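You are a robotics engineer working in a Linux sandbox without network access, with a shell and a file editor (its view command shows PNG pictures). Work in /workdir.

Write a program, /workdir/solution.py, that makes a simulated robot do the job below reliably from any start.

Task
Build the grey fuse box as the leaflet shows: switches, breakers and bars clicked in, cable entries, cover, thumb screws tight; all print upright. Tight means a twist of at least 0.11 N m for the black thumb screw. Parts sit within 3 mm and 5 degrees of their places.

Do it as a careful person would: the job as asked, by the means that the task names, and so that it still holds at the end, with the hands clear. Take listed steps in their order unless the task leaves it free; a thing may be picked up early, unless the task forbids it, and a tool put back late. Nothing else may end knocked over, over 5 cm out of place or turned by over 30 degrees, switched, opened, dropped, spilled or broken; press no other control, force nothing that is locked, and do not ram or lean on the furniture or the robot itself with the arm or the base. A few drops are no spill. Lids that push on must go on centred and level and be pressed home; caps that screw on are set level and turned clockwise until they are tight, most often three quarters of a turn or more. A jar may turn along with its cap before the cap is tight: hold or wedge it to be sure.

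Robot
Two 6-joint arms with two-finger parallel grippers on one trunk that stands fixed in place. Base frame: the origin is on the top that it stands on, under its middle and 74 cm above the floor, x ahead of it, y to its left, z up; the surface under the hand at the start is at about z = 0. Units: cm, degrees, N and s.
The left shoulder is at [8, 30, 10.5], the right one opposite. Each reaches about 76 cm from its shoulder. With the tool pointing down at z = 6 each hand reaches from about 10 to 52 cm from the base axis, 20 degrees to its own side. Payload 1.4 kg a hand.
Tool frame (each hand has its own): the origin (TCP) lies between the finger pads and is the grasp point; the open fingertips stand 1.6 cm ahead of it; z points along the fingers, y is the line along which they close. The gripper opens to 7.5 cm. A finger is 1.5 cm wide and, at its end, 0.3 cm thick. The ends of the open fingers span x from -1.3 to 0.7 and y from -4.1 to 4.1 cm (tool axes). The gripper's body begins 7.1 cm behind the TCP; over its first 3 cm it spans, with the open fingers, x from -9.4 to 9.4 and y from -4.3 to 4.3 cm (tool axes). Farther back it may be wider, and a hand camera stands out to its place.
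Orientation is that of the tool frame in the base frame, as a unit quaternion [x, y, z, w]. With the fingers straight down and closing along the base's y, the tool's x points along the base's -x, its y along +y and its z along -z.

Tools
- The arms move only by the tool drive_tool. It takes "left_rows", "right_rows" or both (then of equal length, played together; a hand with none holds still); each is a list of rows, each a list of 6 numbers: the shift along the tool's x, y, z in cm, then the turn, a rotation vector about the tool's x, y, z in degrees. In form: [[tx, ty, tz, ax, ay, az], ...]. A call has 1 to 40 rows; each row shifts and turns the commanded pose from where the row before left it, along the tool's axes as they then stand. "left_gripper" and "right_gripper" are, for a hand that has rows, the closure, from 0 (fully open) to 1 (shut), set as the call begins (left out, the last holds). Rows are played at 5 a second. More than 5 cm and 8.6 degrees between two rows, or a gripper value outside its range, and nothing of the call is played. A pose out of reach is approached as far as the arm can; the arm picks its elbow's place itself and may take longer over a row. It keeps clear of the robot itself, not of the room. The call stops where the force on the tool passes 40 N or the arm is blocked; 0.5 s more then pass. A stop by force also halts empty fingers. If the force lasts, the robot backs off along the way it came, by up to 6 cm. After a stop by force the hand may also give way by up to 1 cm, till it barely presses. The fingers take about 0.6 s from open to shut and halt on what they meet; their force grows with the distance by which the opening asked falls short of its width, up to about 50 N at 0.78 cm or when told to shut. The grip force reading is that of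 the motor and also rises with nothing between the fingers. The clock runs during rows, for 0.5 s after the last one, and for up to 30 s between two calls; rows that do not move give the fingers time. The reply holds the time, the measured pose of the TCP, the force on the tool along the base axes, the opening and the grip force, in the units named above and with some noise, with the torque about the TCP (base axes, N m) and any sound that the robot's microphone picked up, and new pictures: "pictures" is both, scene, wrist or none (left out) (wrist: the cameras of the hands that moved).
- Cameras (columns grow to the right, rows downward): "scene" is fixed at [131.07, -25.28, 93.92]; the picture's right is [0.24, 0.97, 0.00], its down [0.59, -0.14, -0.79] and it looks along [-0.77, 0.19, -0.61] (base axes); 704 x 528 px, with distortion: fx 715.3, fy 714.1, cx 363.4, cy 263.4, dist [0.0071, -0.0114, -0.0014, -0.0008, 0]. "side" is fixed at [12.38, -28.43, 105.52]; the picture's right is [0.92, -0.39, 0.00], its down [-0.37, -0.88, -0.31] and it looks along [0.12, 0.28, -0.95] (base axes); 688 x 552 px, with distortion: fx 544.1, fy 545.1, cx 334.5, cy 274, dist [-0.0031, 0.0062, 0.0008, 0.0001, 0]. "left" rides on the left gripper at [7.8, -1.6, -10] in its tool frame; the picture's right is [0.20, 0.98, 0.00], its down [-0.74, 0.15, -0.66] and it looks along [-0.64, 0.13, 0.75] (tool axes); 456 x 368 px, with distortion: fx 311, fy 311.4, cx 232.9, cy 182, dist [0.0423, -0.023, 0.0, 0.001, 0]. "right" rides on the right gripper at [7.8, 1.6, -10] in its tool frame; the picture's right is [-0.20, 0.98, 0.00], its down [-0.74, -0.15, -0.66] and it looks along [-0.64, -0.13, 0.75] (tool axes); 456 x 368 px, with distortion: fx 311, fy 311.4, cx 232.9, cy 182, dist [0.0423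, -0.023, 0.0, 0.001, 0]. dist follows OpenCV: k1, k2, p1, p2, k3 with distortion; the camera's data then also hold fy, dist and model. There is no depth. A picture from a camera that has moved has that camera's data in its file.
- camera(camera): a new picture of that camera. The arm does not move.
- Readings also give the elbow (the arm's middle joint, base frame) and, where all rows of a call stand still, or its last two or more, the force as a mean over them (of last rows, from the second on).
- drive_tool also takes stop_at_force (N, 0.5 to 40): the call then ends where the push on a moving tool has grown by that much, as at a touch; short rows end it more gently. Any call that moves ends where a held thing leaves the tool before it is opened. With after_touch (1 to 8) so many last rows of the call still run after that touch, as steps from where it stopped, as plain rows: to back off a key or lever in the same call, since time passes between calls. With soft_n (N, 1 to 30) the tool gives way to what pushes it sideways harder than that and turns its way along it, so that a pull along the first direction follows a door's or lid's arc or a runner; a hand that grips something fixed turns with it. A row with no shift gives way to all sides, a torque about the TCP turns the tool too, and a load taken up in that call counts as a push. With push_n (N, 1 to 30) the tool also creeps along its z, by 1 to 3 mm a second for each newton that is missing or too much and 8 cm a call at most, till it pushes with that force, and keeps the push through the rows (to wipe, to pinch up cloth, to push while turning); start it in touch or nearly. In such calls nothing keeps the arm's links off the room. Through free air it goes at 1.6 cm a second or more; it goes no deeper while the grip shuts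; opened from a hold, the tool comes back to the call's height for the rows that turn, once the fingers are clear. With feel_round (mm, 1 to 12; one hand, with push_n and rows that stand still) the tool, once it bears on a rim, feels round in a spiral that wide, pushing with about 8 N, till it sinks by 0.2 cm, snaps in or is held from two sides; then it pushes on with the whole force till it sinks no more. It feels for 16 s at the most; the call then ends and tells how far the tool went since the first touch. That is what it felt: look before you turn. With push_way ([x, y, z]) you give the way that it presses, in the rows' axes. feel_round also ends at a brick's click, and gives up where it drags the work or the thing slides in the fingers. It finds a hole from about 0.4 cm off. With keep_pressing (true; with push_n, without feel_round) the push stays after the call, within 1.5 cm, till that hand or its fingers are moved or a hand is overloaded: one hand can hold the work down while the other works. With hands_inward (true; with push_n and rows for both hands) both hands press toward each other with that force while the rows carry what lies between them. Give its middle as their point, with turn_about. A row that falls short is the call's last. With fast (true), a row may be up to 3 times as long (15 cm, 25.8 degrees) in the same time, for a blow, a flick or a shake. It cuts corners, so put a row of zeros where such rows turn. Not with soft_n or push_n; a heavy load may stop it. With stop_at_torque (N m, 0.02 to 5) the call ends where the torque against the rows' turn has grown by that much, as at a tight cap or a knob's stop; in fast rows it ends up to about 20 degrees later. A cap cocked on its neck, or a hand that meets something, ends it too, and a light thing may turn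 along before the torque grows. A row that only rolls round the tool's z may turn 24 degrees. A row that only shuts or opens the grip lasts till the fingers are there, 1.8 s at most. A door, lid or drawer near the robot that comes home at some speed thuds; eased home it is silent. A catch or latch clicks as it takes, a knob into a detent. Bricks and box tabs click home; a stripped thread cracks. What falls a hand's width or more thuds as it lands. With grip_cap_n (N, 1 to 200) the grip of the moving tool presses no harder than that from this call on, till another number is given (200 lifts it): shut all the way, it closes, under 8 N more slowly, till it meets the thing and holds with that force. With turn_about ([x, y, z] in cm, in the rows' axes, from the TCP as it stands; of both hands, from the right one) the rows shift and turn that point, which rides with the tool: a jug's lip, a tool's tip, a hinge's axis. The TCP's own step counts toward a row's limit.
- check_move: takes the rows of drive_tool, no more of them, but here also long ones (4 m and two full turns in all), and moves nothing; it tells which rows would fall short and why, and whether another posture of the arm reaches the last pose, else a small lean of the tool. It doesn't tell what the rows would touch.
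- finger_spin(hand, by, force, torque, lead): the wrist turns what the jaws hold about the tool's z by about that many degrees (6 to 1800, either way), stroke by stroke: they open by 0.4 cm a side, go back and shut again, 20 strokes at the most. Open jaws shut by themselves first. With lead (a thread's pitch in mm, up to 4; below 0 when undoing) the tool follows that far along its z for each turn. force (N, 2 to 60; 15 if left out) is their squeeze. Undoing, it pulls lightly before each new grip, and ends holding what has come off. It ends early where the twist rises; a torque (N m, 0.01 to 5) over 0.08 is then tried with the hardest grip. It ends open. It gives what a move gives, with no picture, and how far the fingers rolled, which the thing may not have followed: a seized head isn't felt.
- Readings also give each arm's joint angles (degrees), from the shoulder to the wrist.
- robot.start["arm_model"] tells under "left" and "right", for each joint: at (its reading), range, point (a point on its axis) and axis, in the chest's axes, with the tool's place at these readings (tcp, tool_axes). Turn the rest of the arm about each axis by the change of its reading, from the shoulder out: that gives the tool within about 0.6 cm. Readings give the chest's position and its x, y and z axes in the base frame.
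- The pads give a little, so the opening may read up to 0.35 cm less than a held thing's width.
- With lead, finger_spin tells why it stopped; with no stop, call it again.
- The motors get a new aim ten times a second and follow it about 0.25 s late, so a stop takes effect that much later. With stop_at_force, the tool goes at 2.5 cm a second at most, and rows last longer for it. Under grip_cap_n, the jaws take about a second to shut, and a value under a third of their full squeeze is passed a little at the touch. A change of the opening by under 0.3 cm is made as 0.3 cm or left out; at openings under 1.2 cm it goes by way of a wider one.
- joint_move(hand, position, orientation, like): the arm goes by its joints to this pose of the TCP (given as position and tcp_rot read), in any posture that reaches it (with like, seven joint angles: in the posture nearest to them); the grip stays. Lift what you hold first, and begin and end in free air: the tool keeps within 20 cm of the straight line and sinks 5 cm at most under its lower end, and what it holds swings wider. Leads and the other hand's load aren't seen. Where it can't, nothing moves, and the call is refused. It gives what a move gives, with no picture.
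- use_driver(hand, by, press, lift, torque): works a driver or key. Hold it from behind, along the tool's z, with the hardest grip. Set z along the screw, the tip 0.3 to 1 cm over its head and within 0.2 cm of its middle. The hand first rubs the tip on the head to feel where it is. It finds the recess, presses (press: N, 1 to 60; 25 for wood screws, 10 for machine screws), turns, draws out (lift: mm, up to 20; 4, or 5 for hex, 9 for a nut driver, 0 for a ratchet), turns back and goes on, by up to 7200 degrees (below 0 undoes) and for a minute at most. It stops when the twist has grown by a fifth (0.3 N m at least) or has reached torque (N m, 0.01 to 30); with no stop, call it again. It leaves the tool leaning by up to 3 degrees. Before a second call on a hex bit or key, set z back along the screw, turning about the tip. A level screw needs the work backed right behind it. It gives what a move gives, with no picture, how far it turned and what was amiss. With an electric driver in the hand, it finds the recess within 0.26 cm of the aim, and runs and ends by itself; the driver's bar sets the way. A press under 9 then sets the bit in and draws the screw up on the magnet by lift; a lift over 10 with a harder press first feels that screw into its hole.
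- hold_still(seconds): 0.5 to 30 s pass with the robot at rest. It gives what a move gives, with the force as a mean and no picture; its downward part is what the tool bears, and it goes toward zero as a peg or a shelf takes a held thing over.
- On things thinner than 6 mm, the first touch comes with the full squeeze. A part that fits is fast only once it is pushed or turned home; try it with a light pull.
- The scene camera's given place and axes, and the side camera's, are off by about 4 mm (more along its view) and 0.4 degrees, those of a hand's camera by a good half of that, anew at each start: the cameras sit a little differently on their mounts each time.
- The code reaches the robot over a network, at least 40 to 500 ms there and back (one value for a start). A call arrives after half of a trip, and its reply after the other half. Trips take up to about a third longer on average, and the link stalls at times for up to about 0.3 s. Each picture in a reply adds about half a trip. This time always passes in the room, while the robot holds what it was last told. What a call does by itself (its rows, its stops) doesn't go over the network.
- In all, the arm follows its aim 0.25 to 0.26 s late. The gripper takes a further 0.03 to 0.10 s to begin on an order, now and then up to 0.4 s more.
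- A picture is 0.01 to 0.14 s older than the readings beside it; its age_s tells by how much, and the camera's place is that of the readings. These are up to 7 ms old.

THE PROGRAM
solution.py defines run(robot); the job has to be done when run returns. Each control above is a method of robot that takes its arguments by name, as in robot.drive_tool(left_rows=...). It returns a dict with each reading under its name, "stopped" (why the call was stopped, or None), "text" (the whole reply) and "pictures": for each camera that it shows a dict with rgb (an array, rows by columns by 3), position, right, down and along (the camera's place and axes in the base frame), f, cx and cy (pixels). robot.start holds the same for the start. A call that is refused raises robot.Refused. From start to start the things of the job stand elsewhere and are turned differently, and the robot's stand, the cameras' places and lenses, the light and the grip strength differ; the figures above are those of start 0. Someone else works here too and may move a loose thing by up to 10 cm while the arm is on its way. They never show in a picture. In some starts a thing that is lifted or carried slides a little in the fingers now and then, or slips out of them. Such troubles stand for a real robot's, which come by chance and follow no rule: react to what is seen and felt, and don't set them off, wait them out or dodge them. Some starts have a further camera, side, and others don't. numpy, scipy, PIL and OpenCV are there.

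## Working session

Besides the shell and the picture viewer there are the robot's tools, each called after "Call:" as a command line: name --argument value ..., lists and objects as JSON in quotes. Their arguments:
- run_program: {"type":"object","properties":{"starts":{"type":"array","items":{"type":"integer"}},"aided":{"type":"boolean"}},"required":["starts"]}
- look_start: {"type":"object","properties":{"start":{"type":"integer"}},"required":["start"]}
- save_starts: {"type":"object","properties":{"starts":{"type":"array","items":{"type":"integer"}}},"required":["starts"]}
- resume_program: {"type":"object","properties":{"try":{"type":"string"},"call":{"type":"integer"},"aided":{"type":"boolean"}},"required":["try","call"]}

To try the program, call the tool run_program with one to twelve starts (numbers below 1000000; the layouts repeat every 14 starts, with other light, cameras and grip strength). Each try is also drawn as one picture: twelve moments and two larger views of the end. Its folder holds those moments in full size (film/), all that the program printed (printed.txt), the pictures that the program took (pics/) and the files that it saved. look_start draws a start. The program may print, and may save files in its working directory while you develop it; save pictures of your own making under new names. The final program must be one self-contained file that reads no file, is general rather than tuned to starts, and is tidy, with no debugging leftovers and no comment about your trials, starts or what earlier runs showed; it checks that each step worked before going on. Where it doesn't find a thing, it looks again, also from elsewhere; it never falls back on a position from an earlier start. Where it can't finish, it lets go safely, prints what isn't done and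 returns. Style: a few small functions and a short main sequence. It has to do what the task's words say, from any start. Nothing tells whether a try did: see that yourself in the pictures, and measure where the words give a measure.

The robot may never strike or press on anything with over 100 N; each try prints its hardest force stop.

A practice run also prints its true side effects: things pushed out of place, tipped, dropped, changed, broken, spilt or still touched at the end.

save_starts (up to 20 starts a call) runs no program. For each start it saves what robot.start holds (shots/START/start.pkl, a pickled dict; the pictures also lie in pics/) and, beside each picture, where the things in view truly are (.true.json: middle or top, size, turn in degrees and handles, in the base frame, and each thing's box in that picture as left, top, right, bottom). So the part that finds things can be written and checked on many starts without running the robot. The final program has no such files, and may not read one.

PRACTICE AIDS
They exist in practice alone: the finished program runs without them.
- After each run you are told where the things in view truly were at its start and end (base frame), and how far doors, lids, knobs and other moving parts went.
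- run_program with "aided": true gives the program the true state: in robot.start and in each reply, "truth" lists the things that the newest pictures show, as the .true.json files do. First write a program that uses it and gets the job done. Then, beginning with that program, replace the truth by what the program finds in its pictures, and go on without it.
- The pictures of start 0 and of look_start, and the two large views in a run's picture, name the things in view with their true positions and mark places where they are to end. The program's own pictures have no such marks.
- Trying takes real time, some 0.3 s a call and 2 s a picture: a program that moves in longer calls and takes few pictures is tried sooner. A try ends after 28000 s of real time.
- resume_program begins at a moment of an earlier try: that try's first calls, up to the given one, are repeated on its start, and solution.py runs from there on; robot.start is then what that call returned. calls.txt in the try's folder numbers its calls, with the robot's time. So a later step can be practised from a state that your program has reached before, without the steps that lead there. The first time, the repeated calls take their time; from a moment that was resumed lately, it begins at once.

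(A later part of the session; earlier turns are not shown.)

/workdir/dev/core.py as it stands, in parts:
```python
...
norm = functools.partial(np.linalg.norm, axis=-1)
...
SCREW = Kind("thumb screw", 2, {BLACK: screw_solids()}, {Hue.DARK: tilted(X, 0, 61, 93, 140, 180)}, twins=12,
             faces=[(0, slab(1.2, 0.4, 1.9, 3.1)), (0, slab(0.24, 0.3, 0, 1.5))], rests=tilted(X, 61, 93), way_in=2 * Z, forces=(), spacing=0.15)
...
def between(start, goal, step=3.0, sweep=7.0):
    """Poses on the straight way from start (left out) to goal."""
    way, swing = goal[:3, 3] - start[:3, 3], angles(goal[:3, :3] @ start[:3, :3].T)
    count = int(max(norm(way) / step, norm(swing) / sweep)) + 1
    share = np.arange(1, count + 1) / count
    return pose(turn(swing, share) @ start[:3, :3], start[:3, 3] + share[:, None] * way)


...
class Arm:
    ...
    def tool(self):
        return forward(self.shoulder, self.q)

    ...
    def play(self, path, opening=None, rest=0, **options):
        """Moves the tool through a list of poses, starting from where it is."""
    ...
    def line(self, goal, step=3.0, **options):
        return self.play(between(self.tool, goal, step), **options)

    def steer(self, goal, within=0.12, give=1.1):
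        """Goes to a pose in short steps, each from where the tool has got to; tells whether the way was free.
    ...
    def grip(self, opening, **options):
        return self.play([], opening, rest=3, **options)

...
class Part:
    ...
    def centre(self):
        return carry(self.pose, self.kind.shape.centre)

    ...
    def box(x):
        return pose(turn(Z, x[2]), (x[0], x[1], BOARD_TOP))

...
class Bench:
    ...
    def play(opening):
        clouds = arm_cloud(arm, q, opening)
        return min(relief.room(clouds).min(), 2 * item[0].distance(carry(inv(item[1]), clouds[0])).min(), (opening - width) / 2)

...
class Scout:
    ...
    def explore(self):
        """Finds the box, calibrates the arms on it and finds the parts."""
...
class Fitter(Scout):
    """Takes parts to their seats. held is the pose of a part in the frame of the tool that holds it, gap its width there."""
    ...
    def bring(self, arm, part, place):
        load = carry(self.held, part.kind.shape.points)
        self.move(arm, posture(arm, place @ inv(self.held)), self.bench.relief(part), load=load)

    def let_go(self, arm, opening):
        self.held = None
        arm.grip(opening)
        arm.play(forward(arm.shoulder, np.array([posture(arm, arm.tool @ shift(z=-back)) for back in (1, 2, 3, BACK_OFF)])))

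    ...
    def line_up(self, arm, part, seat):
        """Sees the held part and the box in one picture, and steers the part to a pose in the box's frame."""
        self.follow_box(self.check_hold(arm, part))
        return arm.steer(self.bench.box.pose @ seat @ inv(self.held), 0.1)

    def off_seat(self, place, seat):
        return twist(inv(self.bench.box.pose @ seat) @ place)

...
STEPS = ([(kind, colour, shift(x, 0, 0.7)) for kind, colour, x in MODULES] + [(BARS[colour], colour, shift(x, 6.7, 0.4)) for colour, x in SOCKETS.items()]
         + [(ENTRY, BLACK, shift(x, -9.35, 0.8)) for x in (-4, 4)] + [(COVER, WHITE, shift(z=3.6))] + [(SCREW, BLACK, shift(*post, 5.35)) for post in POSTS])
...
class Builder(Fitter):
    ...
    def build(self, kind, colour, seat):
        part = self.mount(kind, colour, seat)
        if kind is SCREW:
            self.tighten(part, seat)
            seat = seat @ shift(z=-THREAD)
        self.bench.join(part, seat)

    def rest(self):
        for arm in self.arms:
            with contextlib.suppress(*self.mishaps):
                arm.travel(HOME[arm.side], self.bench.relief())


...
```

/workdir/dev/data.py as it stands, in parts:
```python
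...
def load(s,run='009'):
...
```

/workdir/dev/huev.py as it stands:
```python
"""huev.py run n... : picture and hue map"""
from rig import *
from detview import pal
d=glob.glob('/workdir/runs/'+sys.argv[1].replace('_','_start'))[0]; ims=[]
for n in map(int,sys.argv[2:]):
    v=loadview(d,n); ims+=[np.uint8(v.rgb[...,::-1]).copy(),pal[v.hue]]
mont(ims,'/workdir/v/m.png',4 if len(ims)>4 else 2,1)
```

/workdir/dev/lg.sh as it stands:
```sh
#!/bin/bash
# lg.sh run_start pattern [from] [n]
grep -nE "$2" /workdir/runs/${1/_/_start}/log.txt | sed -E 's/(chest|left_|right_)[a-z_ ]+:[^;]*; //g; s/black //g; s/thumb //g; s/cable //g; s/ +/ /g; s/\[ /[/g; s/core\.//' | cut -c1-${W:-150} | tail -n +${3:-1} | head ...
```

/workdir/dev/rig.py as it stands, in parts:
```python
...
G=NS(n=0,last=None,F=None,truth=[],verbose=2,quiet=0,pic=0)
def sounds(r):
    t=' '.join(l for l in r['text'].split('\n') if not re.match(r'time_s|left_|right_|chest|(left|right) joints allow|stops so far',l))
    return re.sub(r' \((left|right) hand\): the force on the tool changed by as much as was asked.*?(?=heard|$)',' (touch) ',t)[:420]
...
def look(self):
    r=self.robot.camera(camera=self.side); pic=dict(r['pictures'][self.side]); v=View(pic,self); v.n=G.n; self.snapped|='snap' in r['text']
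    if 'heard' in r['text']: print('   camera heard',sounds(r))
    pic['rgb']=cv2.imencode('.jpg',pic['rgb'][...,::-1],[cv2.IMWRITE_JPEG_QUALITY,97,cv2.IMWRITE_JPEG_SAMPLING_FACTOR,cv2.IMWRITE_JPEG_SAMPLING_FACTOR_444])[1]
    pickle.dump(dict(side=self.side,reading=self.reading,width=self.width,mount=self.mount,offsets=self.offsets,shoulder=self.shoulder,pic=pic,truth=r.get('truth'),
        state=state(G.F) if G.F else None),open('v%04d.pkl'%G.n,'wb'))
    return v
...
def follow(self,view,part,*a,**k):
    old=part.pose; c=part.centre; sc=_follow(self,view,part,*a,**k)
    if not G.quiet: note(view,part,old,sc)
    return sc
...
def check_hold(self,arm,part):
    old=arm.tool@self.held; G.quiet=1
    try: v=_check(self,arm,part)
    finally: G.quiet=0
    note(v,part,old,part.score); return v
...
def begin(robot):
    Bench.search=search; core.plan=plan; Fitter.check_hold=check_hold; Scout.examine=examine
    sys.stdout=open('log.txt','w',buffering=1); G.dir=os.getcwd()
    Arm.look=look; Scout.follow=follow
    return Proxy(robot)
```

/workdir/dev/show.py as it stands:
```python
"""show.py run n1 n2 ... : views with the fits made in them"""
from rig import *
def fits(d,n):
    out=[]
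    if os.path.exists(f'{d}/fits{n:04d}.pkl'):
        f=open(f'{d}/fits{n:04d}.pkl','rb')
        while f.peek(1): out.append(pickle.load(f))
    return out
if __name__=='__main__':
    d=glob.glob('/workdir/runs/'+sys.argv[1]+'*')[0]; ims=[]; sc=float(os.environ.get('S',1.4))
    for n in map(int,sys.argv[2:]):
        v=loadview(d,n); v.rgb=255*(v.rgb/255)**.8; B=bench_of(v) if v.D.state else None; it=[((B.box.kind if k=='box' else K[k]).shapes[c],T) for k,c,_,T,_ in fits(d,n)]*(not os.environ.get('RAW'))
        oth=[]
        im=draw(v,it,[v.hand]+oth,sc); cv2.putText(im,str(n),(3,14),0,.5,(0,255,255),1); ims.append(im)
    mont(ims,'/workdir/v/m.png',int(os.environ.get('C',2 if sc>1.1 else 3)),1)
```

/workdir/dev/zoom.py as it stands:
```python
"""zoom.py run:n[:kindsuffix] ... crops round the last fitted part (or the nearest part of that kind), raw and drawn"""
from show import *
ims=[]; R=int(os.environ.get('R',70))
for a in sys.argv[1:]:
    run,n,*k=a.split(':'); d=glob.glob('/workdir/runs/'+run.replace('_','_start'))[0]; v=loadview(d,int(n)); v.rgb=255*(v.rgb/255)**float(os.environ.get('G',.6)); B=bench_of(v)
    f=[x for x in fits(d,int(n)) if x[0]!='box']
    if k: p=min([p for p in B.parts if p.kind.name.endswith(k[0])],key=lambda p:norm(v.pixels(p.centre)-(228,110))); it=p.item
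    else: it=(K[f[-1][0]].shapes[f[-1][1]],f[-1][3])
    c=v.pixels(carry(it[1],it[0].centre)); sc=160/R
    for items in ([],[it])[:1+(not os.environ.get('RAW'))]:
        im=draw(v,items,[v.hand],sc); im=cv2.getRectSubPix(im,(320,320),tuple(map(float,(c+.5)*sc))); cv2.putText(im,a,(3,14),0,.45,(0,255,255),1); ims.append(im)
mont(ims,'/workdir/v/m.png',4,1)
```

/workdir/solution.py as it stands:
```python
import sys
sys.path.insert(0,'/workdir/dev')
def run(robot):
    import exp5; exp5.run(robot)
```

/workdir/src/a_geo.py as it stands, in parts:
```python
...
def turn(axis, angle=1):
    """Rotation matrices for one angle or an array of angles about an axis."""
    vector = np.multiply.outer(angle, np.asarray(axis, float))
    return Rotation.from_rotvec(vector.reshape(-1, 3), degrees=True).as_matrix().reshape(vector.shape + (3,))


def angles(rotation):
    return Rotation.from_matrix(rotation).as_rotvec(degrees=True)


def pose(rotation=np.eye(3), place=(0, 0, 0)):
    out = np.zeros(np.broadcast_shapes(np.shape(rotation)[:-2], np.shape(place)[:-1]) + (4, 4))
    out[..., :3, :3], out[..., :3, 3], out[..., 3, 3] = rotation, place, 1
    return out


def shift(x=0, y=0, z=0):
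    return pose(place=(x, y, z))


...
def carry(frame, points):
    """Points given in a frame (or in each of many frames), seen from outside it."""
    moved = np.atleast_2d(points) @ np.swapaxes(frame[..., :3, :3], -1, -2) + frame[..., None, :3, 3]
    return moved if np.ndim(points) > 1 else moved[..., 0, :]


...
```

```bash
cd /workdir; grep -c crack runs/021*/log.txt; W=175 dev/lg.sh 021_331 "." 95 135 | grep -vE "s [lr]1 \[" | cut -c1-175
```

```text
runs/021_start328/log.txt:0
runs/021_start329/log.txt:0
runs/021_start330/log.txt:0
runs/021_start331/log.txt:0
runs/021_start332/log.txt:0
runs/021_start333/log.txt:0
96: v138 fit screw 0.94 at [26.14 -15.86 2.42] moved [0.05 0.22 0. ] [-0. 0.1 -0.5] TRUE thu [25.9, -16.2, 2.5] y-44 t93
101: #143 219s r3 [0. 0. 0.] {'right_gripper': 1.0} at [25.19 -17.83 2.35] F [0.9 0.4 0.4] w 2.36 
102: #144 221s r3 [-1.92 0.23 -2.29] at [25.03 -17.74 5.14] F [0.7 -1.4 -2.7] w 2.36 
103: v145 fit screw 0.81 at [25.9 -15.79 5.21] moved [0. -0.03 0.13] [-0.6 0.3 0.1] TRUE thu [25.7, -16.0, 5.2] y-48 t95
104: plan screw c7 r w2.6 (29,14 t0) T49 p0.6
105: #147 230s r21 [-30.11 -26.52 -5.8 ] at [29.33 13.7 14.13] F [0.6 1.9 1.4] w 2.36 
106: v148 fit screw 0.81 at [29.48 14.37 12.23] moved [-0.03 0.01 0.01] [-0.1 2.2 0. ] TRUE thu [29.2, 14.3, 11.9] y170 t3
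107: v148 fit box 0.57 at [36.3 4.94 5.55] moved [-0.12 0.24 0.43] [0.1 -0. 0.2] TRUE grey fuse [36.0, 5.0, 4.2] y-90 t0
114: v155 fit screw 0.90 at [29.2 14.38 10.76] moved [-0.02 0.01 -0.06] [-0.1 2.9 0. ] TRUE thu [29.0, 14.2, 10.4] y170 t1
115: v155 fit box 0.64 at [36.23 4.96 5.73] moved [-0.07 0.03 0.18] [0. -0.2 0. ] TRUE grey fuse [36.0, 5.0, 4.2] y-90 t0
118: v158 fit screw 0.91 at [29.07 14.43 10.25] moved [-0.01 0. -0.06] [-0. 1.6 -0. ] TRUE thu [28.9, 14.3, 10.0] y170 t2
119: v158 fit box 0.54 at [36.2 4.98 5.75] moved [-0.03 0.02 0.02] [-0. -0.1 0. ] TRUE grey fuse [36.0, 5.0, 4.2] y-90 t0
125: lowered [-0.02 -0.09 0.27 -0.85 -0.2 -0.04]
126: pressed False [-0.02 -0.09 0.27 -0.85 -0.2 -0.04]
127: #164 250s r3 [0. 0. 0.] {'right_gripper': 0.36} at [28.71 13.77 10.13] F [-0.2 1.8 0.5] w 4.76 
128: #165 252s r4 [0.18 0.06 -4.51] at [25.08 13.65 12.21] F [0.9 -0.6 -1.4] w 4.76 
129: v166 fit box 0.51 at [36.22 5.07 5.72] moved [0.02 0.09 -0.03] [-0. 0.1 -0. ] TRUE grey fuse [36.0, 5.0, 4.2] y-90 t0
130: v166 fit screw 0.59 at [27.47 14.92 8.67] moved [-1.65 0.5 -0.04] [-0. -0.1 0.2] TRUE thu [28.1, 14.6, 8.2] y153 t52
131: sits? [0.42 1.66 -0.02 -0.2 0.03 0.25]
132: #168 256s r6 [12.81 11.17 -2.36] at [30.25 2.42 23.89] F [0.3 5.4 2.9] w 4.76 
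133: #169 258s r3 [0. 0. 0.] {'right_gripper': 0.0} at [30.22 2.41 23.87] F [0.1 2.1 1.7] w 7.44 
134: v170 fit box 0.71 at [36.55 4.58 5.45] moved [0.32 -0.49 0.33] [-0.3 -0.3 -0.4] TRUE grey fuse [36.0, 5.0, 4.2] y-90 t0
135:== ck 169 screw
136: #172 265s r24 [37.09 11.55 5.96] at [26.27 -37.49 21.73] F [1.8 0.9 2.5] w 7.44 
137: #173 268s l8 [8.49 -16.67 11.19] at [28.79 17.56 13.63] F [-4.5 2.2 -2.4] w 7.52 
138: #176 271s l6 [3.21 -0.75 0.01] at [26.26 14.99 14.75] F [-0.8 0.5 -0.8] w 7.52 
139: search of 2 views: | missing ['switch']
140: examined v177 screw 0.61 [27.39 14.63 8.01] moved [-0.08 -0.29 -0.66] t1 TRUE thu [28.1, 14.6, 8.2] y153 t52
141: sits? [0.61 2.16 -0.09 -0.61 -1.25 2.48]
142: plan screw c9 l w2.4 (27,15 t1) T9 p0.4 | l w2.4 (30,14 t0) T10 p0.4
143: #180 279s l7 [-1.15 -1.08 0.59] {'left_gripper': 0.3866666666666667} at [27.62 14.93 14.18] F [-1.4 -0.1 -1. ] w 4.6 
144: v181 fit screw 0.44 at [27.55 14.51 8. ] moved [0.16 -0.13 -0.01] [0. 0.1 0.2] TRUE thu [28.1, 14.6, 8.2] y153 t52
149: v186 fit screw 0.46 at [27.42 14.62 7.95] moved [-0.13 0.12 -0.05] [0. -0.1 0.3] TRUE thu [28.1, 14.6, 8.2] y153 t52
153: #190 291s l3 [0. 0. 0.] {'left_gripper': 1.0} at [27.53 14.2 9.87] F [-0.5 0.6 0.6] w 2.32 
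154: #191 293s l3 [0.45 -0.11 -2.96] at [27.46 14.26 12.37] F [-1.9 1.4 -2.6] w 2.32 
155: v192 fit screw 0.50 at [27.4 14.72 10.54] moved [0.05 0.12 0.01] [12.1 -6.1 -0.2] TRUE thu [28.0, 14.5, 10.8] y156 t48
156: plan screw c6 l w2.5 (30,14 t0) T24 p0.4
157: #194 298s l3 [-0.7 -2.17 -1.59] at [29.59 14.14 13.98] F [-5.2 1.1 -3.3] w 2.32 
158: v195 fit screw 0.56 at [29.4 14.06 12.53] moved [0. -0.02 0.26] [0.3 -0.1 0. ] TRUE thu [30.1, 13.8, 12.5] y167 t47
159: v195 fit box 0.62 at [35.92 4.96 4.97] moved [-0.65 0.4 -0.15] [0. -0.2 0.2] TRUE grey fuse [36.0, 5.0, 4.2] y-90 t0
166: v202 fit screw 0.64 at [28.87 14.57 9.22] moved [0.05 0.1 -0.65] [1.9 -1.1 0. ] TRUE thu [29.5, 14.3, 9.8] y169 t47
167: v202 fit box 0.57 at [35.92 4.85 5. ] moved [-0.01 -0.11 0.03] [0. -0.2 -0. ] TRUE grey fuse [36.0, 5.0, 4.2] y-90 t0
171: v206 fit screw 0.66 at [28.83 14.33 9.61] moved [-0. 0.01 0.01] [0.5 -0.3 0. ] TRUE thu [29.4, 14.1, 10.1] y171 t47
172: v206 fit box 0.64 at [36.05 4.87 4.82] moved [0.13 0.02 -0.18] [0. -0.2 -0.1] TRUE grey fuse [36.0, 5.0, 4.2] y-90 t0
179: lowered [0.05 -0.16 0.19 -0.81 -0.45 0.08]
180: pressed False [0.05 -0.16 0.19 -0.81 -0.45 0.08]
181: #213 321s l3 [0. 0. 0.] {'left_gripper': 0.3733333333333333} at [29.07 14.68 9.33] F [-1.2 1.2 1.2] w 4.72 
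182: #214 323s l4 [-0.11 -0.15 -4.49] at [30.16 16.26 12.89] F [-5.8 -0.9 -2.8] w 4.72 
183: v215 fit box 0.71 at [35.86 4.87 4.84] moved [-0.19 -0.01 0.01] [0.1 -0.1 0.2] TRUE grey fuse [36.0, 5.0, 4.2] y-90 t0
184: v215 fit screw 0.50 at [28.92 14.2 7.74] moved [-0.08 -0.16 -0. ] [0.1 -0. -0. ] TRUE thu [29.6, 13.8, 8.4] y177 t63
185: sits? [0.19 -0.03 -0.02 -0. 0.02 -0.22]
186: strokes of 26 left
187: #216 326s l6 [2.94 0.34 0.44] {'left_gripper': 0.4933333333333334} at [28.97 14.18 13.39] F [4.6 -0.6 2.8] w 3.84 
188: v217 fit box 0.55 at [36.16 4.84 5.02] moved [0.3 -0.03 0.19] [0.1 -0. 0.1] TRUE grey fuse [36.0, 5.0, 4.2] y-90 t0
195: #224 337s l3 [0. 0. 0.] {'grip_cap_n': 10, 'left_gripper': 1.0} at [29.17 13.92 9.35] F [-0.5 -0.1 0.5] w 2.4 
196: #225 344s l25 [0.63 -0.17 -0.07] {'stop_at_torque': 0.12} at [28.63 13.65 9.28] F [-1.2 2. -0.5] w 2.4 
197: stroke 0 200.0 [-0.04, -0.02, 0.03] None
198: #226 346s l3 [0. 0. 0.] {'left_gripper': 0.4933333333333334} at [28.67 13.66 9.26] F [1. -1.3 0.3] w 3.8 
199: #227 352s l26 [-0.51 0.23 -0.31] at [29.22 13.73 9.58] F [2.1 -0.9 1.4] w 3.8 
201: #229 356s l3 [0. 0. 0.] {'grip_cap_n': 10, 'left_gripper': 1.0} at [29.03 13.91 9.59] F [1.1 -0.8 0.7] w 2.4 
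202: #230 363s l25 [0.6 -0.3 0.17] {'stop_at_torque': 0.12} at [28.63 13.73 9.54] F [-0.4 0.5 0.4] w 2.4 
203: stroke 1 400.0 [-0.08, 0.07, 0.08] None
204: #231 364s l3 [0. 0. 0.] {'left_gripper': 0.4933333333333334} at [28.58 13.71 9.41] F [1. -1.5 0.6] w 3.8 
205: #232 371s l26 [-0.52 0.33 -0.15] at [29.31 13.83 9.64] F [1.7 -1. -0.2] w 3.8 
206: v233 fit box 0.53 at [36.03 4.65 5.08] moved [-0.14 -0.18 0.05] [-0. -0.1 0.1] TRUE grey fuse [36.0, 5.0, 4.2] y-90 t0
208: #235 376s l3 [0. 0. 0.] {'grip_cap_n': 10, 'left_gripper': 1.0} at [28.97 13.73 9.63] F [-0.3 -0.5 0.5] w 0.0 
209:Traceback (most recent call last):
210: File "/workdir/dev/exp5.py", line 27, in run
211: try: F.build(*step); print('DONE',step[0].name,'%.0fs'%G.last['time_s'])
212: ~~~~~~~^^^^^^^
213: File "/workdir/dev/py", line 1540, in build
214: self.tighten(part, seat)
215: ~~~~~~~~~~~~^^^^^^^^^^^^
216: File "/workdir/dev/py", line 1525, in tighten
217: raise Trouble("the screw's head is not between the fingers")
218:Trouble: the screw's head is not between the fingers
219: #236 380s l12 [-18.24 11.37 -12.73] at [27.61 37.69 21.72] F [0.4 -2.3 -2.9] w 0.0 
```

```bash
cd /workdir; W=175 dev/lg.sh 021_331 "." 117 12;  W=175 dev/lg.sh 021_329 "screw 0|box 0|lowered|sits|plan" 8 60 | grep -B4 -A4 lowered
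```

```text
117: #157 241s r1 [-0.05 -0. -0.16] at [28.78 13.78 12.22] F [0.9 -1.7 -0.9] w 2.36 
118: v158 fit screw 0.91 at [29.07 14.43 10.25] moved [-0.01 0. -0.06] [-0. 1.6 -0. ] TRUE thu [28.9, 14.3, 10.0] y170 t2
119: v158 fit box 0.54 at [36.2 4.98 5.75] moved [-0.03 0.02 0.02] [-0. -0.1 0. ] TRUE grey fuse [36.0, 5.0, 4.2] y-90 t0
120: #159 244s r1 [-0.65 -0. 0.43] at [28.8 13.84 11.71] F [0.3 0.1 2.4] w 2.36 
121: #160 245s r1 [-0.45 0.03 0.27] at [28.91 13.75 11.1 ] F [-0.6 -2.3 0.8] w 2.36 
122: #161 246s r1 [-0.46 -0.05 0.11] at [28.68 13.84 10.97] F [-0.1 -0.9 1.5] w 2.36 
123: #162 247s r1 [-0.22 0.04 0.23] at [28.7 13.84 10.96] F [-0.1 2.1 2.2] w 2.36 
124: #163 248s r1 [-0.23 0.04 0.21] at [28.79 13.78 10.91] F [1.4 -4.4 1.7] w 2.36 
125: lowered [-0.02 -0.09 0.27 -0.85 -0.2 -0.04]
126: pressed False [-0.02 -0.09 0.27 -0.85 -0.2 -0.04]
127: #164 250s r3 [0. 0. 0.] {'right_gripper': 0.36} at [28.71 13.77 10.13] F [-0.2 1.8 0.5] w 4.76 
128: #165 252s r4 [0.18 0.06 -4.51] at [25.08 13.65 12.21] F [0.9 -0.6 -1.4] w 4.76 
76: lowered [0.1 -0.05 0.09 -0.09 -0.15 -0.06]
81: v127 fit box 0.62 at [36.49 -0.1 4.27] moved [-0.04 -0.06 -0.04] [0. 0. -0.] TRUE grey fuse [36.0, 0.0, 4.2] y-90 t0
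83: sits? [0.15 -0.1 0.08 -0.22 -0.05 0.19]
87: v131 fit box 0.72 at [36.6 -0.34 5.44] moved [0.09 -0.24 0.32] [-0.3 -0.7 0.1] TRUE grey fuse [36.0, 0.0, 4.2] y-90 t0
91: examined v137 screw 0.68 [25.08 -24.96 2.52] moved [-0.2 -0.11 0.1 ] t93 TRUE thu [25.0, -24.8, 2.5] y48 t93
--
152: v223 fit screw 0.89 at [29.13 9.31 9.95] moved [-0.01 -0.01 -0.06] [-1. 1.7 -0. ] TRUE thu [28.9, 9.3, 10.1] y-163 t2
153: v223 fit box 0.38 at [36.16 -0.15 5.12] moved [-0. -0.03 0.08] [0.1 -0.2 -0.1] TRUE grey fuse [36.0, 0.0, 4.2] y-90 t0
158: v228 fit screw 0.90 at [29.23 9.31 9.84] moved [-0.01 -0.01 -0.03] [-0.6 1. -0. ] TRUE thu [28.9, 9.3, 10.0] y-163 t3
159: v228 fit box 0.46 at [36.24 -0.12 5.09] moved [0.09 0.03 -0.03] [-0.1 -0.1 0.1] TRUE grey fuse [36.0, 0.0, 4.2] y-90 t0
165: lowered [-0.07 0.02 -0.06 0.16 0.44 -0.18]
169: v236 fit box 0.65 at [36.21 -0.09 5.06] moved [-0.03 0.03 -0.03] [0.1 0.3 -0.1] TRUE grey fuse [36.0, 0.0, 4.2] y-90 t0
170: v236 fit screw 0.94 at [29.32 9.51 7.96] moved [0.09 0.13 -0.09] [-0.1 0.1 -0.3] TRUE thu [29.0, 9.5, 8.1] y-163 t0
171: sits? [-0.03 0.13 -0.11 0.04 -0.25 -0.19]
174: v238 fit box 0.59 at [36.23 -0.23 5.1 ] moved [0.02 -0.14 0.04] [0. -0. 0.2] TRUE grey fuse [36.0, 0.0, 4.2] y-90 t0
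```

```bash
cd /workdir; R=70 dev/py dev/zoom.py 021_331:158 021_331:166 021_331:174:screw 021_331:177:screw 021_331:192 021_331:215
```

```text
(no output)
```

View /workdir/v/m.png

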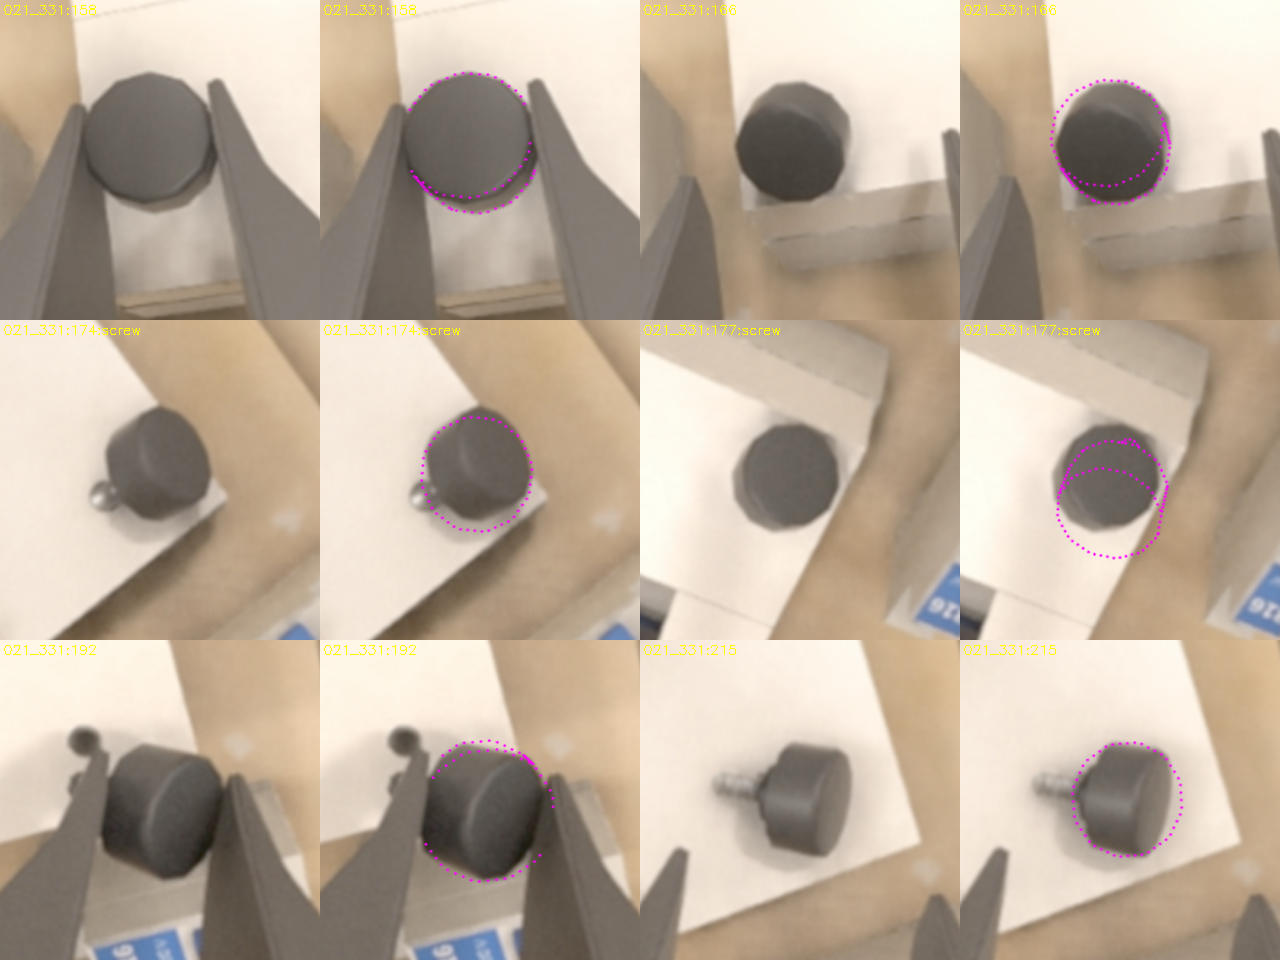

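```bash
cd /workdir; for r in 332 333; do echo "=== $r"; W=140 dev/lg.sh 021_$r "examined|lowered|sits|plan|Trouble|stroke|screw 0" 4 42 | awk '{k=$3$4} /fit screw/{if(p==1){last=$0;next}; p=1; print; next} {if(last)print last; last=""; p=0; print}'; done
```

```text
=== 332
50: plan white cover c7 r w1.4 (36,0 t0) T10 p0.4
72: lowered [0.11 0.09 0.17 0.2 -0.08 -0.24]
79: sits? [0.28 0.06 0.13 -0.55 -0.24 -0.14]
87: examined v131 screw 0.55 [15.51 -20.77 0.93] moved [0.01 -0.22 0.12] t63 TRUE thu [15.5, -20.4, 0.9] y20 t61
88: sits? [27.01 20.04 -6.32 63.15 1.7 -5.91]
89: plan screw c11 l w2.4 (16,-21 t63) T23 p0.4 | l w2.4 (30,9 t0) T40 p0.6
92: v136 fit screw 0.44 at [16.55 -21.49 1.12] moved [1.04 -0.71 0.19] [0.1 0.1 -0. ] TRUE thu [15.5, -20.4, 0.9] y20 t61
103: v147 fit screw 0.72 at [15.98 -20.86 3.85] moved [-0.03 0.05 0.13] [0.6 0.3 0. ] TRUE thu [15.4, -20.3, 3.4] y19 t60
104: plan screw c6 l w2.6 (30,9 t0) T39 p0.6
106: v150 fit screw 0.82 at [29.48 8.62 12.27] moved [-0. 0. 0.01] [-0. 0. 0.] TRUE thu [29.2, 8.5, 12.5] y-74 t2
115: v157 fit screw 0.83 at [29.41 9.5 9.73] moved [0. 0.01 -0. ] [0. -0.1 -0. ] TRUE thu [29.1, 9.4, 10.0] y-74 t2
122: lowered [-0.02 -0.13 0.24 -0.62 0.14 0.01]
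127: v165 fit screw 0.63 at [28.1 8.23 8.21] moved [-1.28 -1.15 -0.01] [-0. 0. 0.] TRUE thu [28.5, 8.6, 8.3] y-122 t53
128: sits? [-0.37 1.58 -0.17 -0.09 0.12 0.32]
135: examined v175 screw 0.50 [28.22 8.16 7.72] moved [0.11 -0.07 -0.49] t2 TRUE thu [28.5, 8.6, 8.3] y-122 t53
136: sits? [-0.12 1.6 -0.38 -0.07 -1.74 -2.56]
137: plan screw c10 l w2.4 (28,8 t2) T19 p0.2 | l w2.4 (30,9 t0) T20 p0.6
139: v179 fit screw 0.75 at [28.03 8.13 7.73] moved [-0.18 -0.04 0.01] [-0. -0.1 -0.1] TRUE thu [28.5, 8.6, 8.3] y-122 t53
152: v192 fit screw 0.66 at [27.91 8.15 10.06] moved [0.03 0.04 -0.09] [0.2 -0.1 -0. ] TRUE thu [28.4, 8.6, 10.7] y-122 t53
153: plan screw c6 l w2.7 (30,9 t0) T20 p0.6
155: v195 fit screw 0.63 at [29.47 9.07 12.21] moved [0. 0. -0.01] [-0.2 0.2 -0. ] TRUE thu [29.8, 9.5, 12.9] y-118 t53
164: v202 fit screw 0.68 at [29.28 9.27 9.52] moved [-0.01 -0.01 0.02] [-0. 0. -0.] TRUE thu [29.8, 9.9, 10.2] y-117 t53
169: lowered [0.05 -0.07 -0.02 -0.08 0.1 -0.04]
174: v208 fit screw 0.52 at [29.14 9.25 7.84] moved [0.07 0.06 -0.03] [0. 0.1 -0. ] TRUE thu [29.7, 9.9, 8.3] y-125 t64
175: sits? [-0.06 0.13 0.02 0.04 -0.05 -0.34]
176: strokes of 26 left
188: stroke 0 200.0 [-0.01, 0.05, 0.09] None
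194: stroke 1 400.0 [-0.05, -0.03, 0.04] None
208: raise Trouble("the screw's head is not between the fingers")
209:Trouble: the screw's head is not between the fingers
=== 333
50: plan white cover c7 r w1.4 (36,0 t0) T10 p0.3
72: lowered [-0.01 0.06 0.07 0.29 0.09 -0.16]
79: sits? [0.23 0.15 0.07 0.19 -0.35 0.06]
87: examined v131 screw 0.50 [21.75 -15.06 1.92] moved [0.43 0.13 0.79] t97 TRUE thu [21.3, -15.2, 1.4] y-42 t97
88: sits? [5.46 -23.83 -4.45 95.65 -14.89 -3.26]
89: plan screw c19 r w2.4 (22,-15 t97) T10 p0.2 | r w2.4 (31,-31 t61) T29 p0.6 | r w2.4 (31,-31 t61) T41 p0.4 | r w2.4 (30,10 t0) T20 p0.4
91: v137 fit screw 0.50 at [21.56 -15.3 1.8 ] moved [-0.19 -0.24 -0.12] [0.1 -0.1 -0.5] TRUE thu [21.3, -15.2, 1.4] y-42 t97
102: v148 fit screw 0.62 at [21.72 -15.29 4. ] moved [0.2 0.15 -0.32] [0.9 -0.8 0.1] TRUE thu [21.2, -15.5, 4.0] y-42 t98
103: plan screw c14 r w2.6 (37,-32 t61) T30 p1.0 | r w2.4 (37,-32 t61) T41 p0.4 | r w2.4 (30,10 t0) T20 p0.4
105: v153 fit screw 0.68 at [36.85 -31.51 4.38] moved [0.01 0.01 0.02] [0.6 -0. -0.1] TRUE thu [36.8, -31.4, 4.4] y-16 t62
120: examined v171 screw 0.72 [37.33 -31.95 2.25] moved [0.17 -0.01 0.08] t56 TRUE thu [37.0, -31.8, 2.1] y-15 t61
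121: sits? [7.55 -40.18 -5.16 56.15 -4. -6.09]
122: plan screw c10 r w2.4 (37,-32 t56) T36 p0.4 | r w2.4 (30,9 t0) T20 p0.4
124: v175 fit screw 0.53 at [36.8 -31.79 2.19] moved [-0.53 0.16 -0.06] [0.3 0.2 0.7] TRUE thu [37.0, -31.8, 2.1] y-15 t61
136: v187 fit screw 0.76 at [36.8 -31.43 4.61] moved [-0. -0.04 -0.07] [4.6 -0.6 -0.1] TRUE thu [36.9, -31.7, 4.9] y-15 t61
137:Trouble: no way to take the screw to its place
141: v191 fit screw 0.76 at [37.44 -31.96 4.83] moved [0. 0. -0.02] [0.5 -0.1 -0.1] TRUE thu [37.5, -32.3, 5.1] y-16 t56
157: examined v210 screw 0.51 [24.7 -16.97 2.57] moved [-0.23 -0.28 0.18] t95 TRUE thu [24.8, -17.0, 2.5] y-38 t93
158: sits? [-20.79 18.7 -3.84 95.01 5.19 4.94]
159: plan screw c20 l w2.4 (25,-17 t95) T11 SK-10 p0.4 | l w2.4 (15,18 t61) T29 p0.4 | l w2.4 (15,18 t61) T21 p0.6 | l w2.4 (29,9 t0) T40 p0
162: v224 fit screw 0.68 at [24.79 -17.68 2.75] moved [0.09 -0.71 0.18] [0.5 -0.7 -1.5] TRUE thu [24.8, -17.0, 2.5] y-38 t93
177: v239 fit screw 0.80 at [24.98 -17.46 5.33] moved [0.21 0.15 0.2 ] [0.8 -1.2 0.4] TRUE thu [24.9, -17.1, 4.6] y-38 t93
178: plan screw c15 l w2.6 (18,27 t61) T28 p0.2 | l w2.4 (18,27 t61) T21 p0.6 | l w2.4 (29,9 t0) T40 p0.6
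180: v248 fit screw 0.76 at [18.13 27.41 3.61] moved [-0. 0.01 0.08] [-0.6 -0. 0. ] TRUE thu [17.8, 27.3, 3.9] y-54 t62
197: examined v268 screw 0.82 [17.81 27.73 0.97] moved [-0.43 0.25 0. ] t60 TRUE thu [17.7, 27.4, 0.9] y-84 t61
198: sits? [11.49 -16.87 -6.35 59.74 7.45 5.06]
199: plan screw c13 l w2.4 (18,28 t60) T28 p0.2 | l w2.4 (30,10 t0) T40 p0.6
201: v313 fit screw 0.81 at [17.34 27.52 0.87] moved [-0.47 -0.21 -0.1 ] [0.2 -0.2 0.7] TRUE thu [17.7, 27.4, 0.9] y-84 t61
213: v325 fit screw 0.99 at [17.31 27.22 3.46] moved [0.02 -0.05 -0.03] [-0.1 0. -0. ] TRUE thu [17.6, 27.3, 3.6] y-84 t61
214: plan screw c6 l w2.6 (30,10 t0) T40 p0.6
216: v328 fit screw 0.84 at [29.58 9.56 12.65] moved [0. -0.01 0.03] [0. 0. 0.] TRUE thu [29.1, 9.5, 12.3] y-176 t2
227: v337 fit screw 0.84 at [29.69 9.4 10.03] moved [0. -0. 0.] [-0. 0. 0.] TRUE thu [29.2, 9.3, 9.7] y-177 t3
234: lowered [-0.12 -0.07 0.59 -1.06 0.2 -0.54]
240: v347 fit screw 0.88 at [29.79 9.27 9.83] moved [-0. 0. 0.01] [0. -0.1 0. ] TRUE thu [29.4, 9.2, 9.5] y-178 t3
245: v351 fit screw 0.84 at [29.67 9.28 10.15] moved [0. -0. -0.01] [-0. 0.1 0. ] TRUE thu [29.2, 9.2, 9.8] y-177 t3
252: lowered [-0.09 -0.19 0.6 -1.13 0.31 -0.32]
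256: v360 fit screw 0.84 at [29.97 9.43 9.87] moved [-0. -0. 0.] [-0. 0. 0.] TRUE thu [29.5, 9.3, 9.5] y-177 t2
```

```bash
cd /workdir; for r in 328 330; do echo "=== $r"; W=125 dev/lg.sh 021_$r "examined|sits|plan|Trouble|stroke|pressed" 3 40 ; done
```

```text
=== 328
51: plan white cover c6 r w1.3 (36,0 t0) T10 p0.4
69: pressed False [-0. -0.19 -0.1 -0.31 -0.07 0.11]
74: sits? [0.17 0.02 0.05 -0.18 0.01 0.22]
82: examined v126 screw 0.66 [17.6 -14.19 1.29] moved [1.09 -0.09 0.09] t92 TRUE thu [16.8, -14.4, 1.3] y152 t93
83: sits? [0.82 -25.02 -5.21 91.94 2.17 4.61]
84: plan screw c18 l w2.4 (18,-14 t92) T8 p0.6 | l w2.4 (18,-7 t61) T39 p0.6 | r w2.4 (18,-7 t61) T21 p0.6 | r w2.4 (30,9 t0)
99: plan screw c15 l w2.6 (18,-5 t61) T43 p0.4 | r w2.4 (18,-5 t61) T21 p0.6 | r w2.4 (30,9 t0) T40 p0.6
115: examined v171 screw 0.49 [18.09 -4.84 0.94] moved [-0.32 0.34 -0.04] t62 TRUE thu [17.4, -4.5, 0.9] y-138 t61
116: sits? [-16.85 -5.29 -6.35 61.64 -3.99 -5.09]
117: plan screw c10 r w2.4 (18,-5 t62) T22 p0.6 | r w2.4 (29,9 t0) T40 p0.6
132: plan screw c6 r w2.5 (29,9 t0) T39 p0.6
153: pressed False [-0.23 0.29 0.58 1.11 1.1 -0.2 ]
216: pressed False [-0.42 0.1 0.56 1.37 1.14 -0.17]
232: pressed False [-0.2 0.36 0.58 1.78 0.89 -0.04]
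237:Trouble: the screw does not go in
254: sits? [17.03 5.28 -7. -61.27 4.55 -4.23]
261: examined v295 screw 0.38 [17.67 -33.02 0.98] moved [-1.01 -0.04 0.18] t60 TRUE thu [17.9, -33.2, 0.9] y168 t61
262: sits? [-31.72 32.87 -6.35 59.79 1.41 10.91]
263: plan screw c16 r w2.4 (18,-33 t60) T30 SK-10 p0.2 | r w2.4 (30,10 t0) T30 p0.4
276: plan screw c7 r w2.6 (30,10 t0) T30 p0.4
383:Trouble: the screw does not go in
398:Trouble: the fuse box is not where it was
405: examined v431 screw 0.61 [17.63 -32.62 0.93] moved [0.01 0.36 -0.05] t63 TRUE thu [17.9, -33.1, 0.9] y169 t61
406: sits? [-32.43 32.18 -6.32 63.21 2.4 9.58]
407: plan screw c17 r w2.4 (18,-33 t63) T4 p0.6 | r w2.4 (38,-29 t61) T1 p1.0 | r w2.4 (38,-29 t61) T41 p0.4 | r w2.4 (30,10 
422: plan screw c14 r w2.6 (35,-30 t61) T3 p0.6 | r w2.4 (35,-30 t61) T41 p0.4 | r w2.4 (30,10 t0) T20 p0.4
440: examined v489 screw 0.55 [17.91 -4.87 0.93] moved [-0.12 -0.22 0.02] t63 TRUE thu [17.4, -5.3, 0.9] y-140 t61
441: sits? [-17.48 -6.61 -6.33 62.87 -1.19 -0.25]
442: plan screw c16 r w2.4 (18,-5 t63) T3 p0.6 | r w2.4 (30,10 t0) T60 p0.4
456: plan screw c12 r w2.6 (30,10 t0) T57 p0.4
474: pressed False [0.03 -0. 0.27 -0.68 -0.22 -0.06]
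479: sits? [0.69 1.65 0.07 -0.55 0.12 -0.1 ]
487: examined v540 screw 0.47 [28.05 11.09 8.48] moved [-0.33 -0.59 -0.53] t1 TRUE thu [28.6, 10.9, 8.2] y-67 t51
488: sits? [0.76 2.38 0.38 -1.34 0.58 0.54]
489: plan screw c9 l w2.4 (28,11 t1) T10 p0.6 | l w2.4 (30,10 t0) T10 p0.4
502:Trouble: the screw is not rightly in the fingers
515: examined v575 screw 0.36 [28.01 10.91 9.06] moved [0. 0. 0.] t2 TRUE thu [28.1, 10.9, 8.8] y-130 t94
521: examined v582 screw 0.66 [35.18 -30.05 2.13] moved [-0.16 0.12 -0.01] t63 TRUE thu [35.5, -30.2, 2.1] y33 t61
522: sits? [6.08 -38.71 -5.12 62.97 3.25 4.83]
523: plan screw c12 r w2.4 (35,-30 t63) T43 p0.4 | r w2.4 (30,10 t0) T20 p0.6
=== 330
52: plan white cover c7 r w1.4 (36,0 t0) T10 p0.3
74: pressed False [-0.06 -0.2 -0.1 -0.27 0.09 0.28]
79: sits? [0.05 -0.02 -0.05 -0.09 0.21 0.09]
87: examined v131 screw 0.44 [21.22 -29.5 1.44] moved [0.2 -0.2 0.05] t98 TRUE thu [21.4, -29.3, 1.4] y-39 t98
88: sits? [29.07 -25.48 -4.89 97.03 16.32 6.41]
89: plan screw c19 r w2.4 (21,-30 t98) T19 p0.2 | r w2.4 (35,-34 t61) T19 p1.0 | r w2.4 (35,-34 t61) T41 p0.4 | r w2.4 (30,10
106: plan screw c14 r w2.5 (27,-15 t61) T19 p0.6 | r w2.4 (27,-15 t61) T41 p0.4 | r w2.4 (30,10 t0) T20 p0.4
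124: examined v200 screw 0.77 [27.24 -15.52 2.18] moved [0.27 -0.22 0.03] t60 TRUE thu [26.9, -15.6, 2.1] y-151 t61
125: sits? [22.93 11.84 -5.15 59.45 3.09 3.39]
126: plan screw c11 r w2.4 (27,-16 t60) T40 p0.4 | r w2.4 (29,10 t0) T20 p0.4
140: plan screw c8 r w2.6 (29,10 t0) T22 p0.2
245:Trouble: the screw does not go in
261: sits? [-23.22 -12.64 -5.11 -60.92 -5.69 8.4 ]
268: examined v325 screw 0.59 [21. -23.65 1.27] moved [0.42 0.25 0.05] t91 TRUE thu [20.6, -23.8, 1.3] y126 t93
269: sits? [23.94 -22.98 -5.24 90.96 8.09 3.39]
270: plan screw c19 r w2.4 (21,-24 t91) T9 p0.2 | r w2.4 (38,-29 t61) T39 p0.6 | r w2.4 (38,-29 t61) T21 p0.6 | r w2.4 (29,10
284: plan screw c14 r w2.5 (31,-31 t61) T40 p0.4 | r w2.4 (31,-31 t61) T21 p0.6 | r w2.4 (29,10 t0) T40 p0.6
303: examined v378 screw 0.61 [31.64 -30.82 2.15] moved [0.16 -0.17 -0.02] t64 TRUE thu [31.9, -30.8, 2.1] y16 t61
304: sits? [-1.4 42. -5.08 63.97 -4.64 -3.02]
305: plan screw c11 r w2.4 (32,-31 t64) T24 p0.6 | r w2.4 (29,10 t0) T40 p0.6
319: plan screw c6 r w2.6 (29,10 t0) T40 p0.6
339: pressed False [-0.2 -0.19 0.55 -1.31 0.26 -0.26]
374: pressed False [0.33 -0.34 0.58 -0.98 -0.76 -0.17]
390: pressed False [-0.16 -0.16 0.59 -0.36 -0.19 -0.35]
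407: pressed False [0.05 -0.02 0.14 -0.39 0.09 -0.01]
412: sits? [-0.78 1.73 -0.15 -0.14 0.01 0.21]
424: examined v485 screw 0.34 [27.83 9.49 8.79] moved [0. 0. 0.] t1 TRUE thu [27.7, 9.4, 8.7] y-60 t93
429: examined v492 screw 0.55 [27.37 -15.89 2.17] moved [-0.3 -0.03 0.07] t60 TRUE thu [27.3, -16.0, 2.1] y-176 t61
430: sits? [26.12 -1.1 -5.15 59.68 -6.58 -9.61]
431: plan screw c11 l w2.4 (27,-16 t60) T30 p0.6 | l w2.4 (30,10 t0) T30 p0.6
450: plan screw c6 l w2.5 (30,10 t0) T31 p0.6
555:Trouble: the screw does not go in
570:Trouble: the fuse box is not where it was
581: examined v631 screw 0.32 [25.2 8.32 2.16] moved [0. 0. 0.] t62 TRUE thu [20.1, 10.2, 1.3] y-130 t93
586: examined v638 screw 0.54 [27.2 -15.64 2.29] moved [-0.33 0.18 0.11] t55 TRUE thu [27.0, -15.8, 2.1] y-174 t61
587: sits? [25.87 -1.12 -5.16 53.96 -9.38 -6.56]
588: plan screw c11 r w2.4 (27,-16 t55) T35 p0.4 | r w2.4 (29,10 t0) T20 p0.4
602:Trouble: no way to take the screw to its place
624: examined v678 screw 0.55 [20.31 10.16 1.32] moved [-0. -0.09 0.08] t93 TRUE thu [20.1, 10.2, 1.3] y-130 t93
625: sits? [4.63 -6.8 -5.15 93. -5.2 -7.84]
```

```bash
cd /workdir; cat > dev/exp6.py <<'E'
from rig import *
def tr(arm,part,tag):
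    G.F.check_hold(arm,part); t=[t for t in G.truth if 'screw' in t['name']]; t=min(t,key=lambda t:norm(part.centre-t['centre']))
    print('   X',tag,'est',G.F.off_seat(arm.tool@G.F.held,G.seat)[:3],'true',np.array(t['centre'])-G.post,'t',t['tilt'],'toolz %.2f'%arm.tool[2,3],'F',arm.force)
def feel(arm,n,mm):
    z=arm.tool[2,3]; r=arm.play([],rest=3,push_n=n,feel_round=mm,push_way=(-arm.tool[2,:3]).tolist()); print('   X feel',n,mm,'sank %.2f'%(z-arm.tool[2,3]),sounds(r))
_insert=Fitter.insert
def insert(F,part,hold,seat):
    if part.kind is not SCREW: return _insert(F,part,hold,seat)
    arm=hold.arm; seat=min(seat @ part.kind.twins, key=lambda twin: np.abs(F.bench.box.pose @ twin - hold.place).max()); G.seat=seat
    b=[t for t in G.truth0 if 'grey fuse' in t['name']][0]; G.post=carry(pose(turn(Z,b['yaw']),(*b['centre'][:2],1.2))@seat,1.55*Z)
    F.bring(arm,part,hold.place@shift(z=4)); F.line_up(arm,part,seat@shift(z=2))
    print('   X grip tilt %.0f'%np.degrees(np.arccos(-arm.tool[2,2])),[ (t['centre'],t['yaw']) for t in G.truth if 'fuse box' in t['name'] and 'kit' not in t['name'] and 'leaf' not in t['name']])
    for k,miss in enumerate([(0,0),(.25,0),(0,-.25),(-.25,0),(0,.25),(.3,.3),(0,0)]):
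        aim=shift(*miss)@seat
        F.line_up(arm,part,aim@shift(z=1.7)); F.line_up(arm,part,aim@shift(z=1.4)); tr(arm,part,'above %s'%(miss,))
        r=arm.line(shift(z=-2)@arm.tool,step=0.25,stop_at_force=5); tr(arm,part,'touch '+str(bool(r['stopped'])))
        feel(arm,(6,10)[G.s%2],4); tr(arm,part,'felt')
        if part.centre[2]-F.bench.box.pose[2,3]-1.55>5.35+0.25: feel(arm,(6,10)[G.s%2],2); tr(arm,part,'felt2')
        arm.line(shift(z=-0.3)@arm.tool,step=0.25,stop_at_force=2); tr(arm,part,'eased')
        if k<6: arm.steer(shift(z=1.5)@arm.tool)
    part.pose=F.bench.box.pose@seat; F.let_go(arm,hold.opening)
def stall(F,arm,way,done):
    def back():
        arm.grip(3.8); d=np.abs(way[:,:3,:3]-arm.tool[:3,:3]).max((1,2)).argmin(); arm.play(way[d::-1]); arm.steer(way[0])
    for T in (0.25,0.25,0.35):
        back(); F.follow(arm.look(),F.bench.box,(0.3,0.3,0.3,0.5,0.5,0.7)); arm.grip(0,grip_cap_n=200)
        a0=arm.tool; r=arm.play(np.concatenate([between(a,b,sweep=4.1) for a,b in zip(way[:9],way[1:10])]),stop_at_torque=T)
        print('   STALL stop',T,'went %.1f'%angles(a0[:3,:3].T@arm.tool[:3,:3])[2],'tq',arm.reply[arm.side+'_torque'],r['stopped'],sounds(r)[-60:])
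    return True
def run(robot):
    G.truth0=robot.start['truth']; robot=begin(robot); Builder.stall=stall; Fitter.insert=insert; G.s=int(os.getcwd().split('start')[-1])
    F=Builder(robot); F.explore(); G.F=F
    for i in (0,6,11,12,13):
        try: F.build(*STEPS[i]); print('DONE',STEPS[i][0].name,'%.0fs'%G.last['time_s'])
        except Exception: traceback.print_exc(limit=-3,file=sys.stdout); break
    F.rest()
E
sed -i 's/exp5/exp6/g' solution.py; dev/py -c "import exp6"; dev/py - <<'E'
import pickle
print([k for k in pickle.load(open('/workdir/runs/021_start331/v0158.pkl','rb'))['truth'][0]])
E
grep -n "truth" runs/021_start331/solution.py; dev/py dev/huev.py 021_331 174 177 215 166
```

```text
['name', 'centre', 'size', 'yaw', 'tilt', 'foot_top_z']
```

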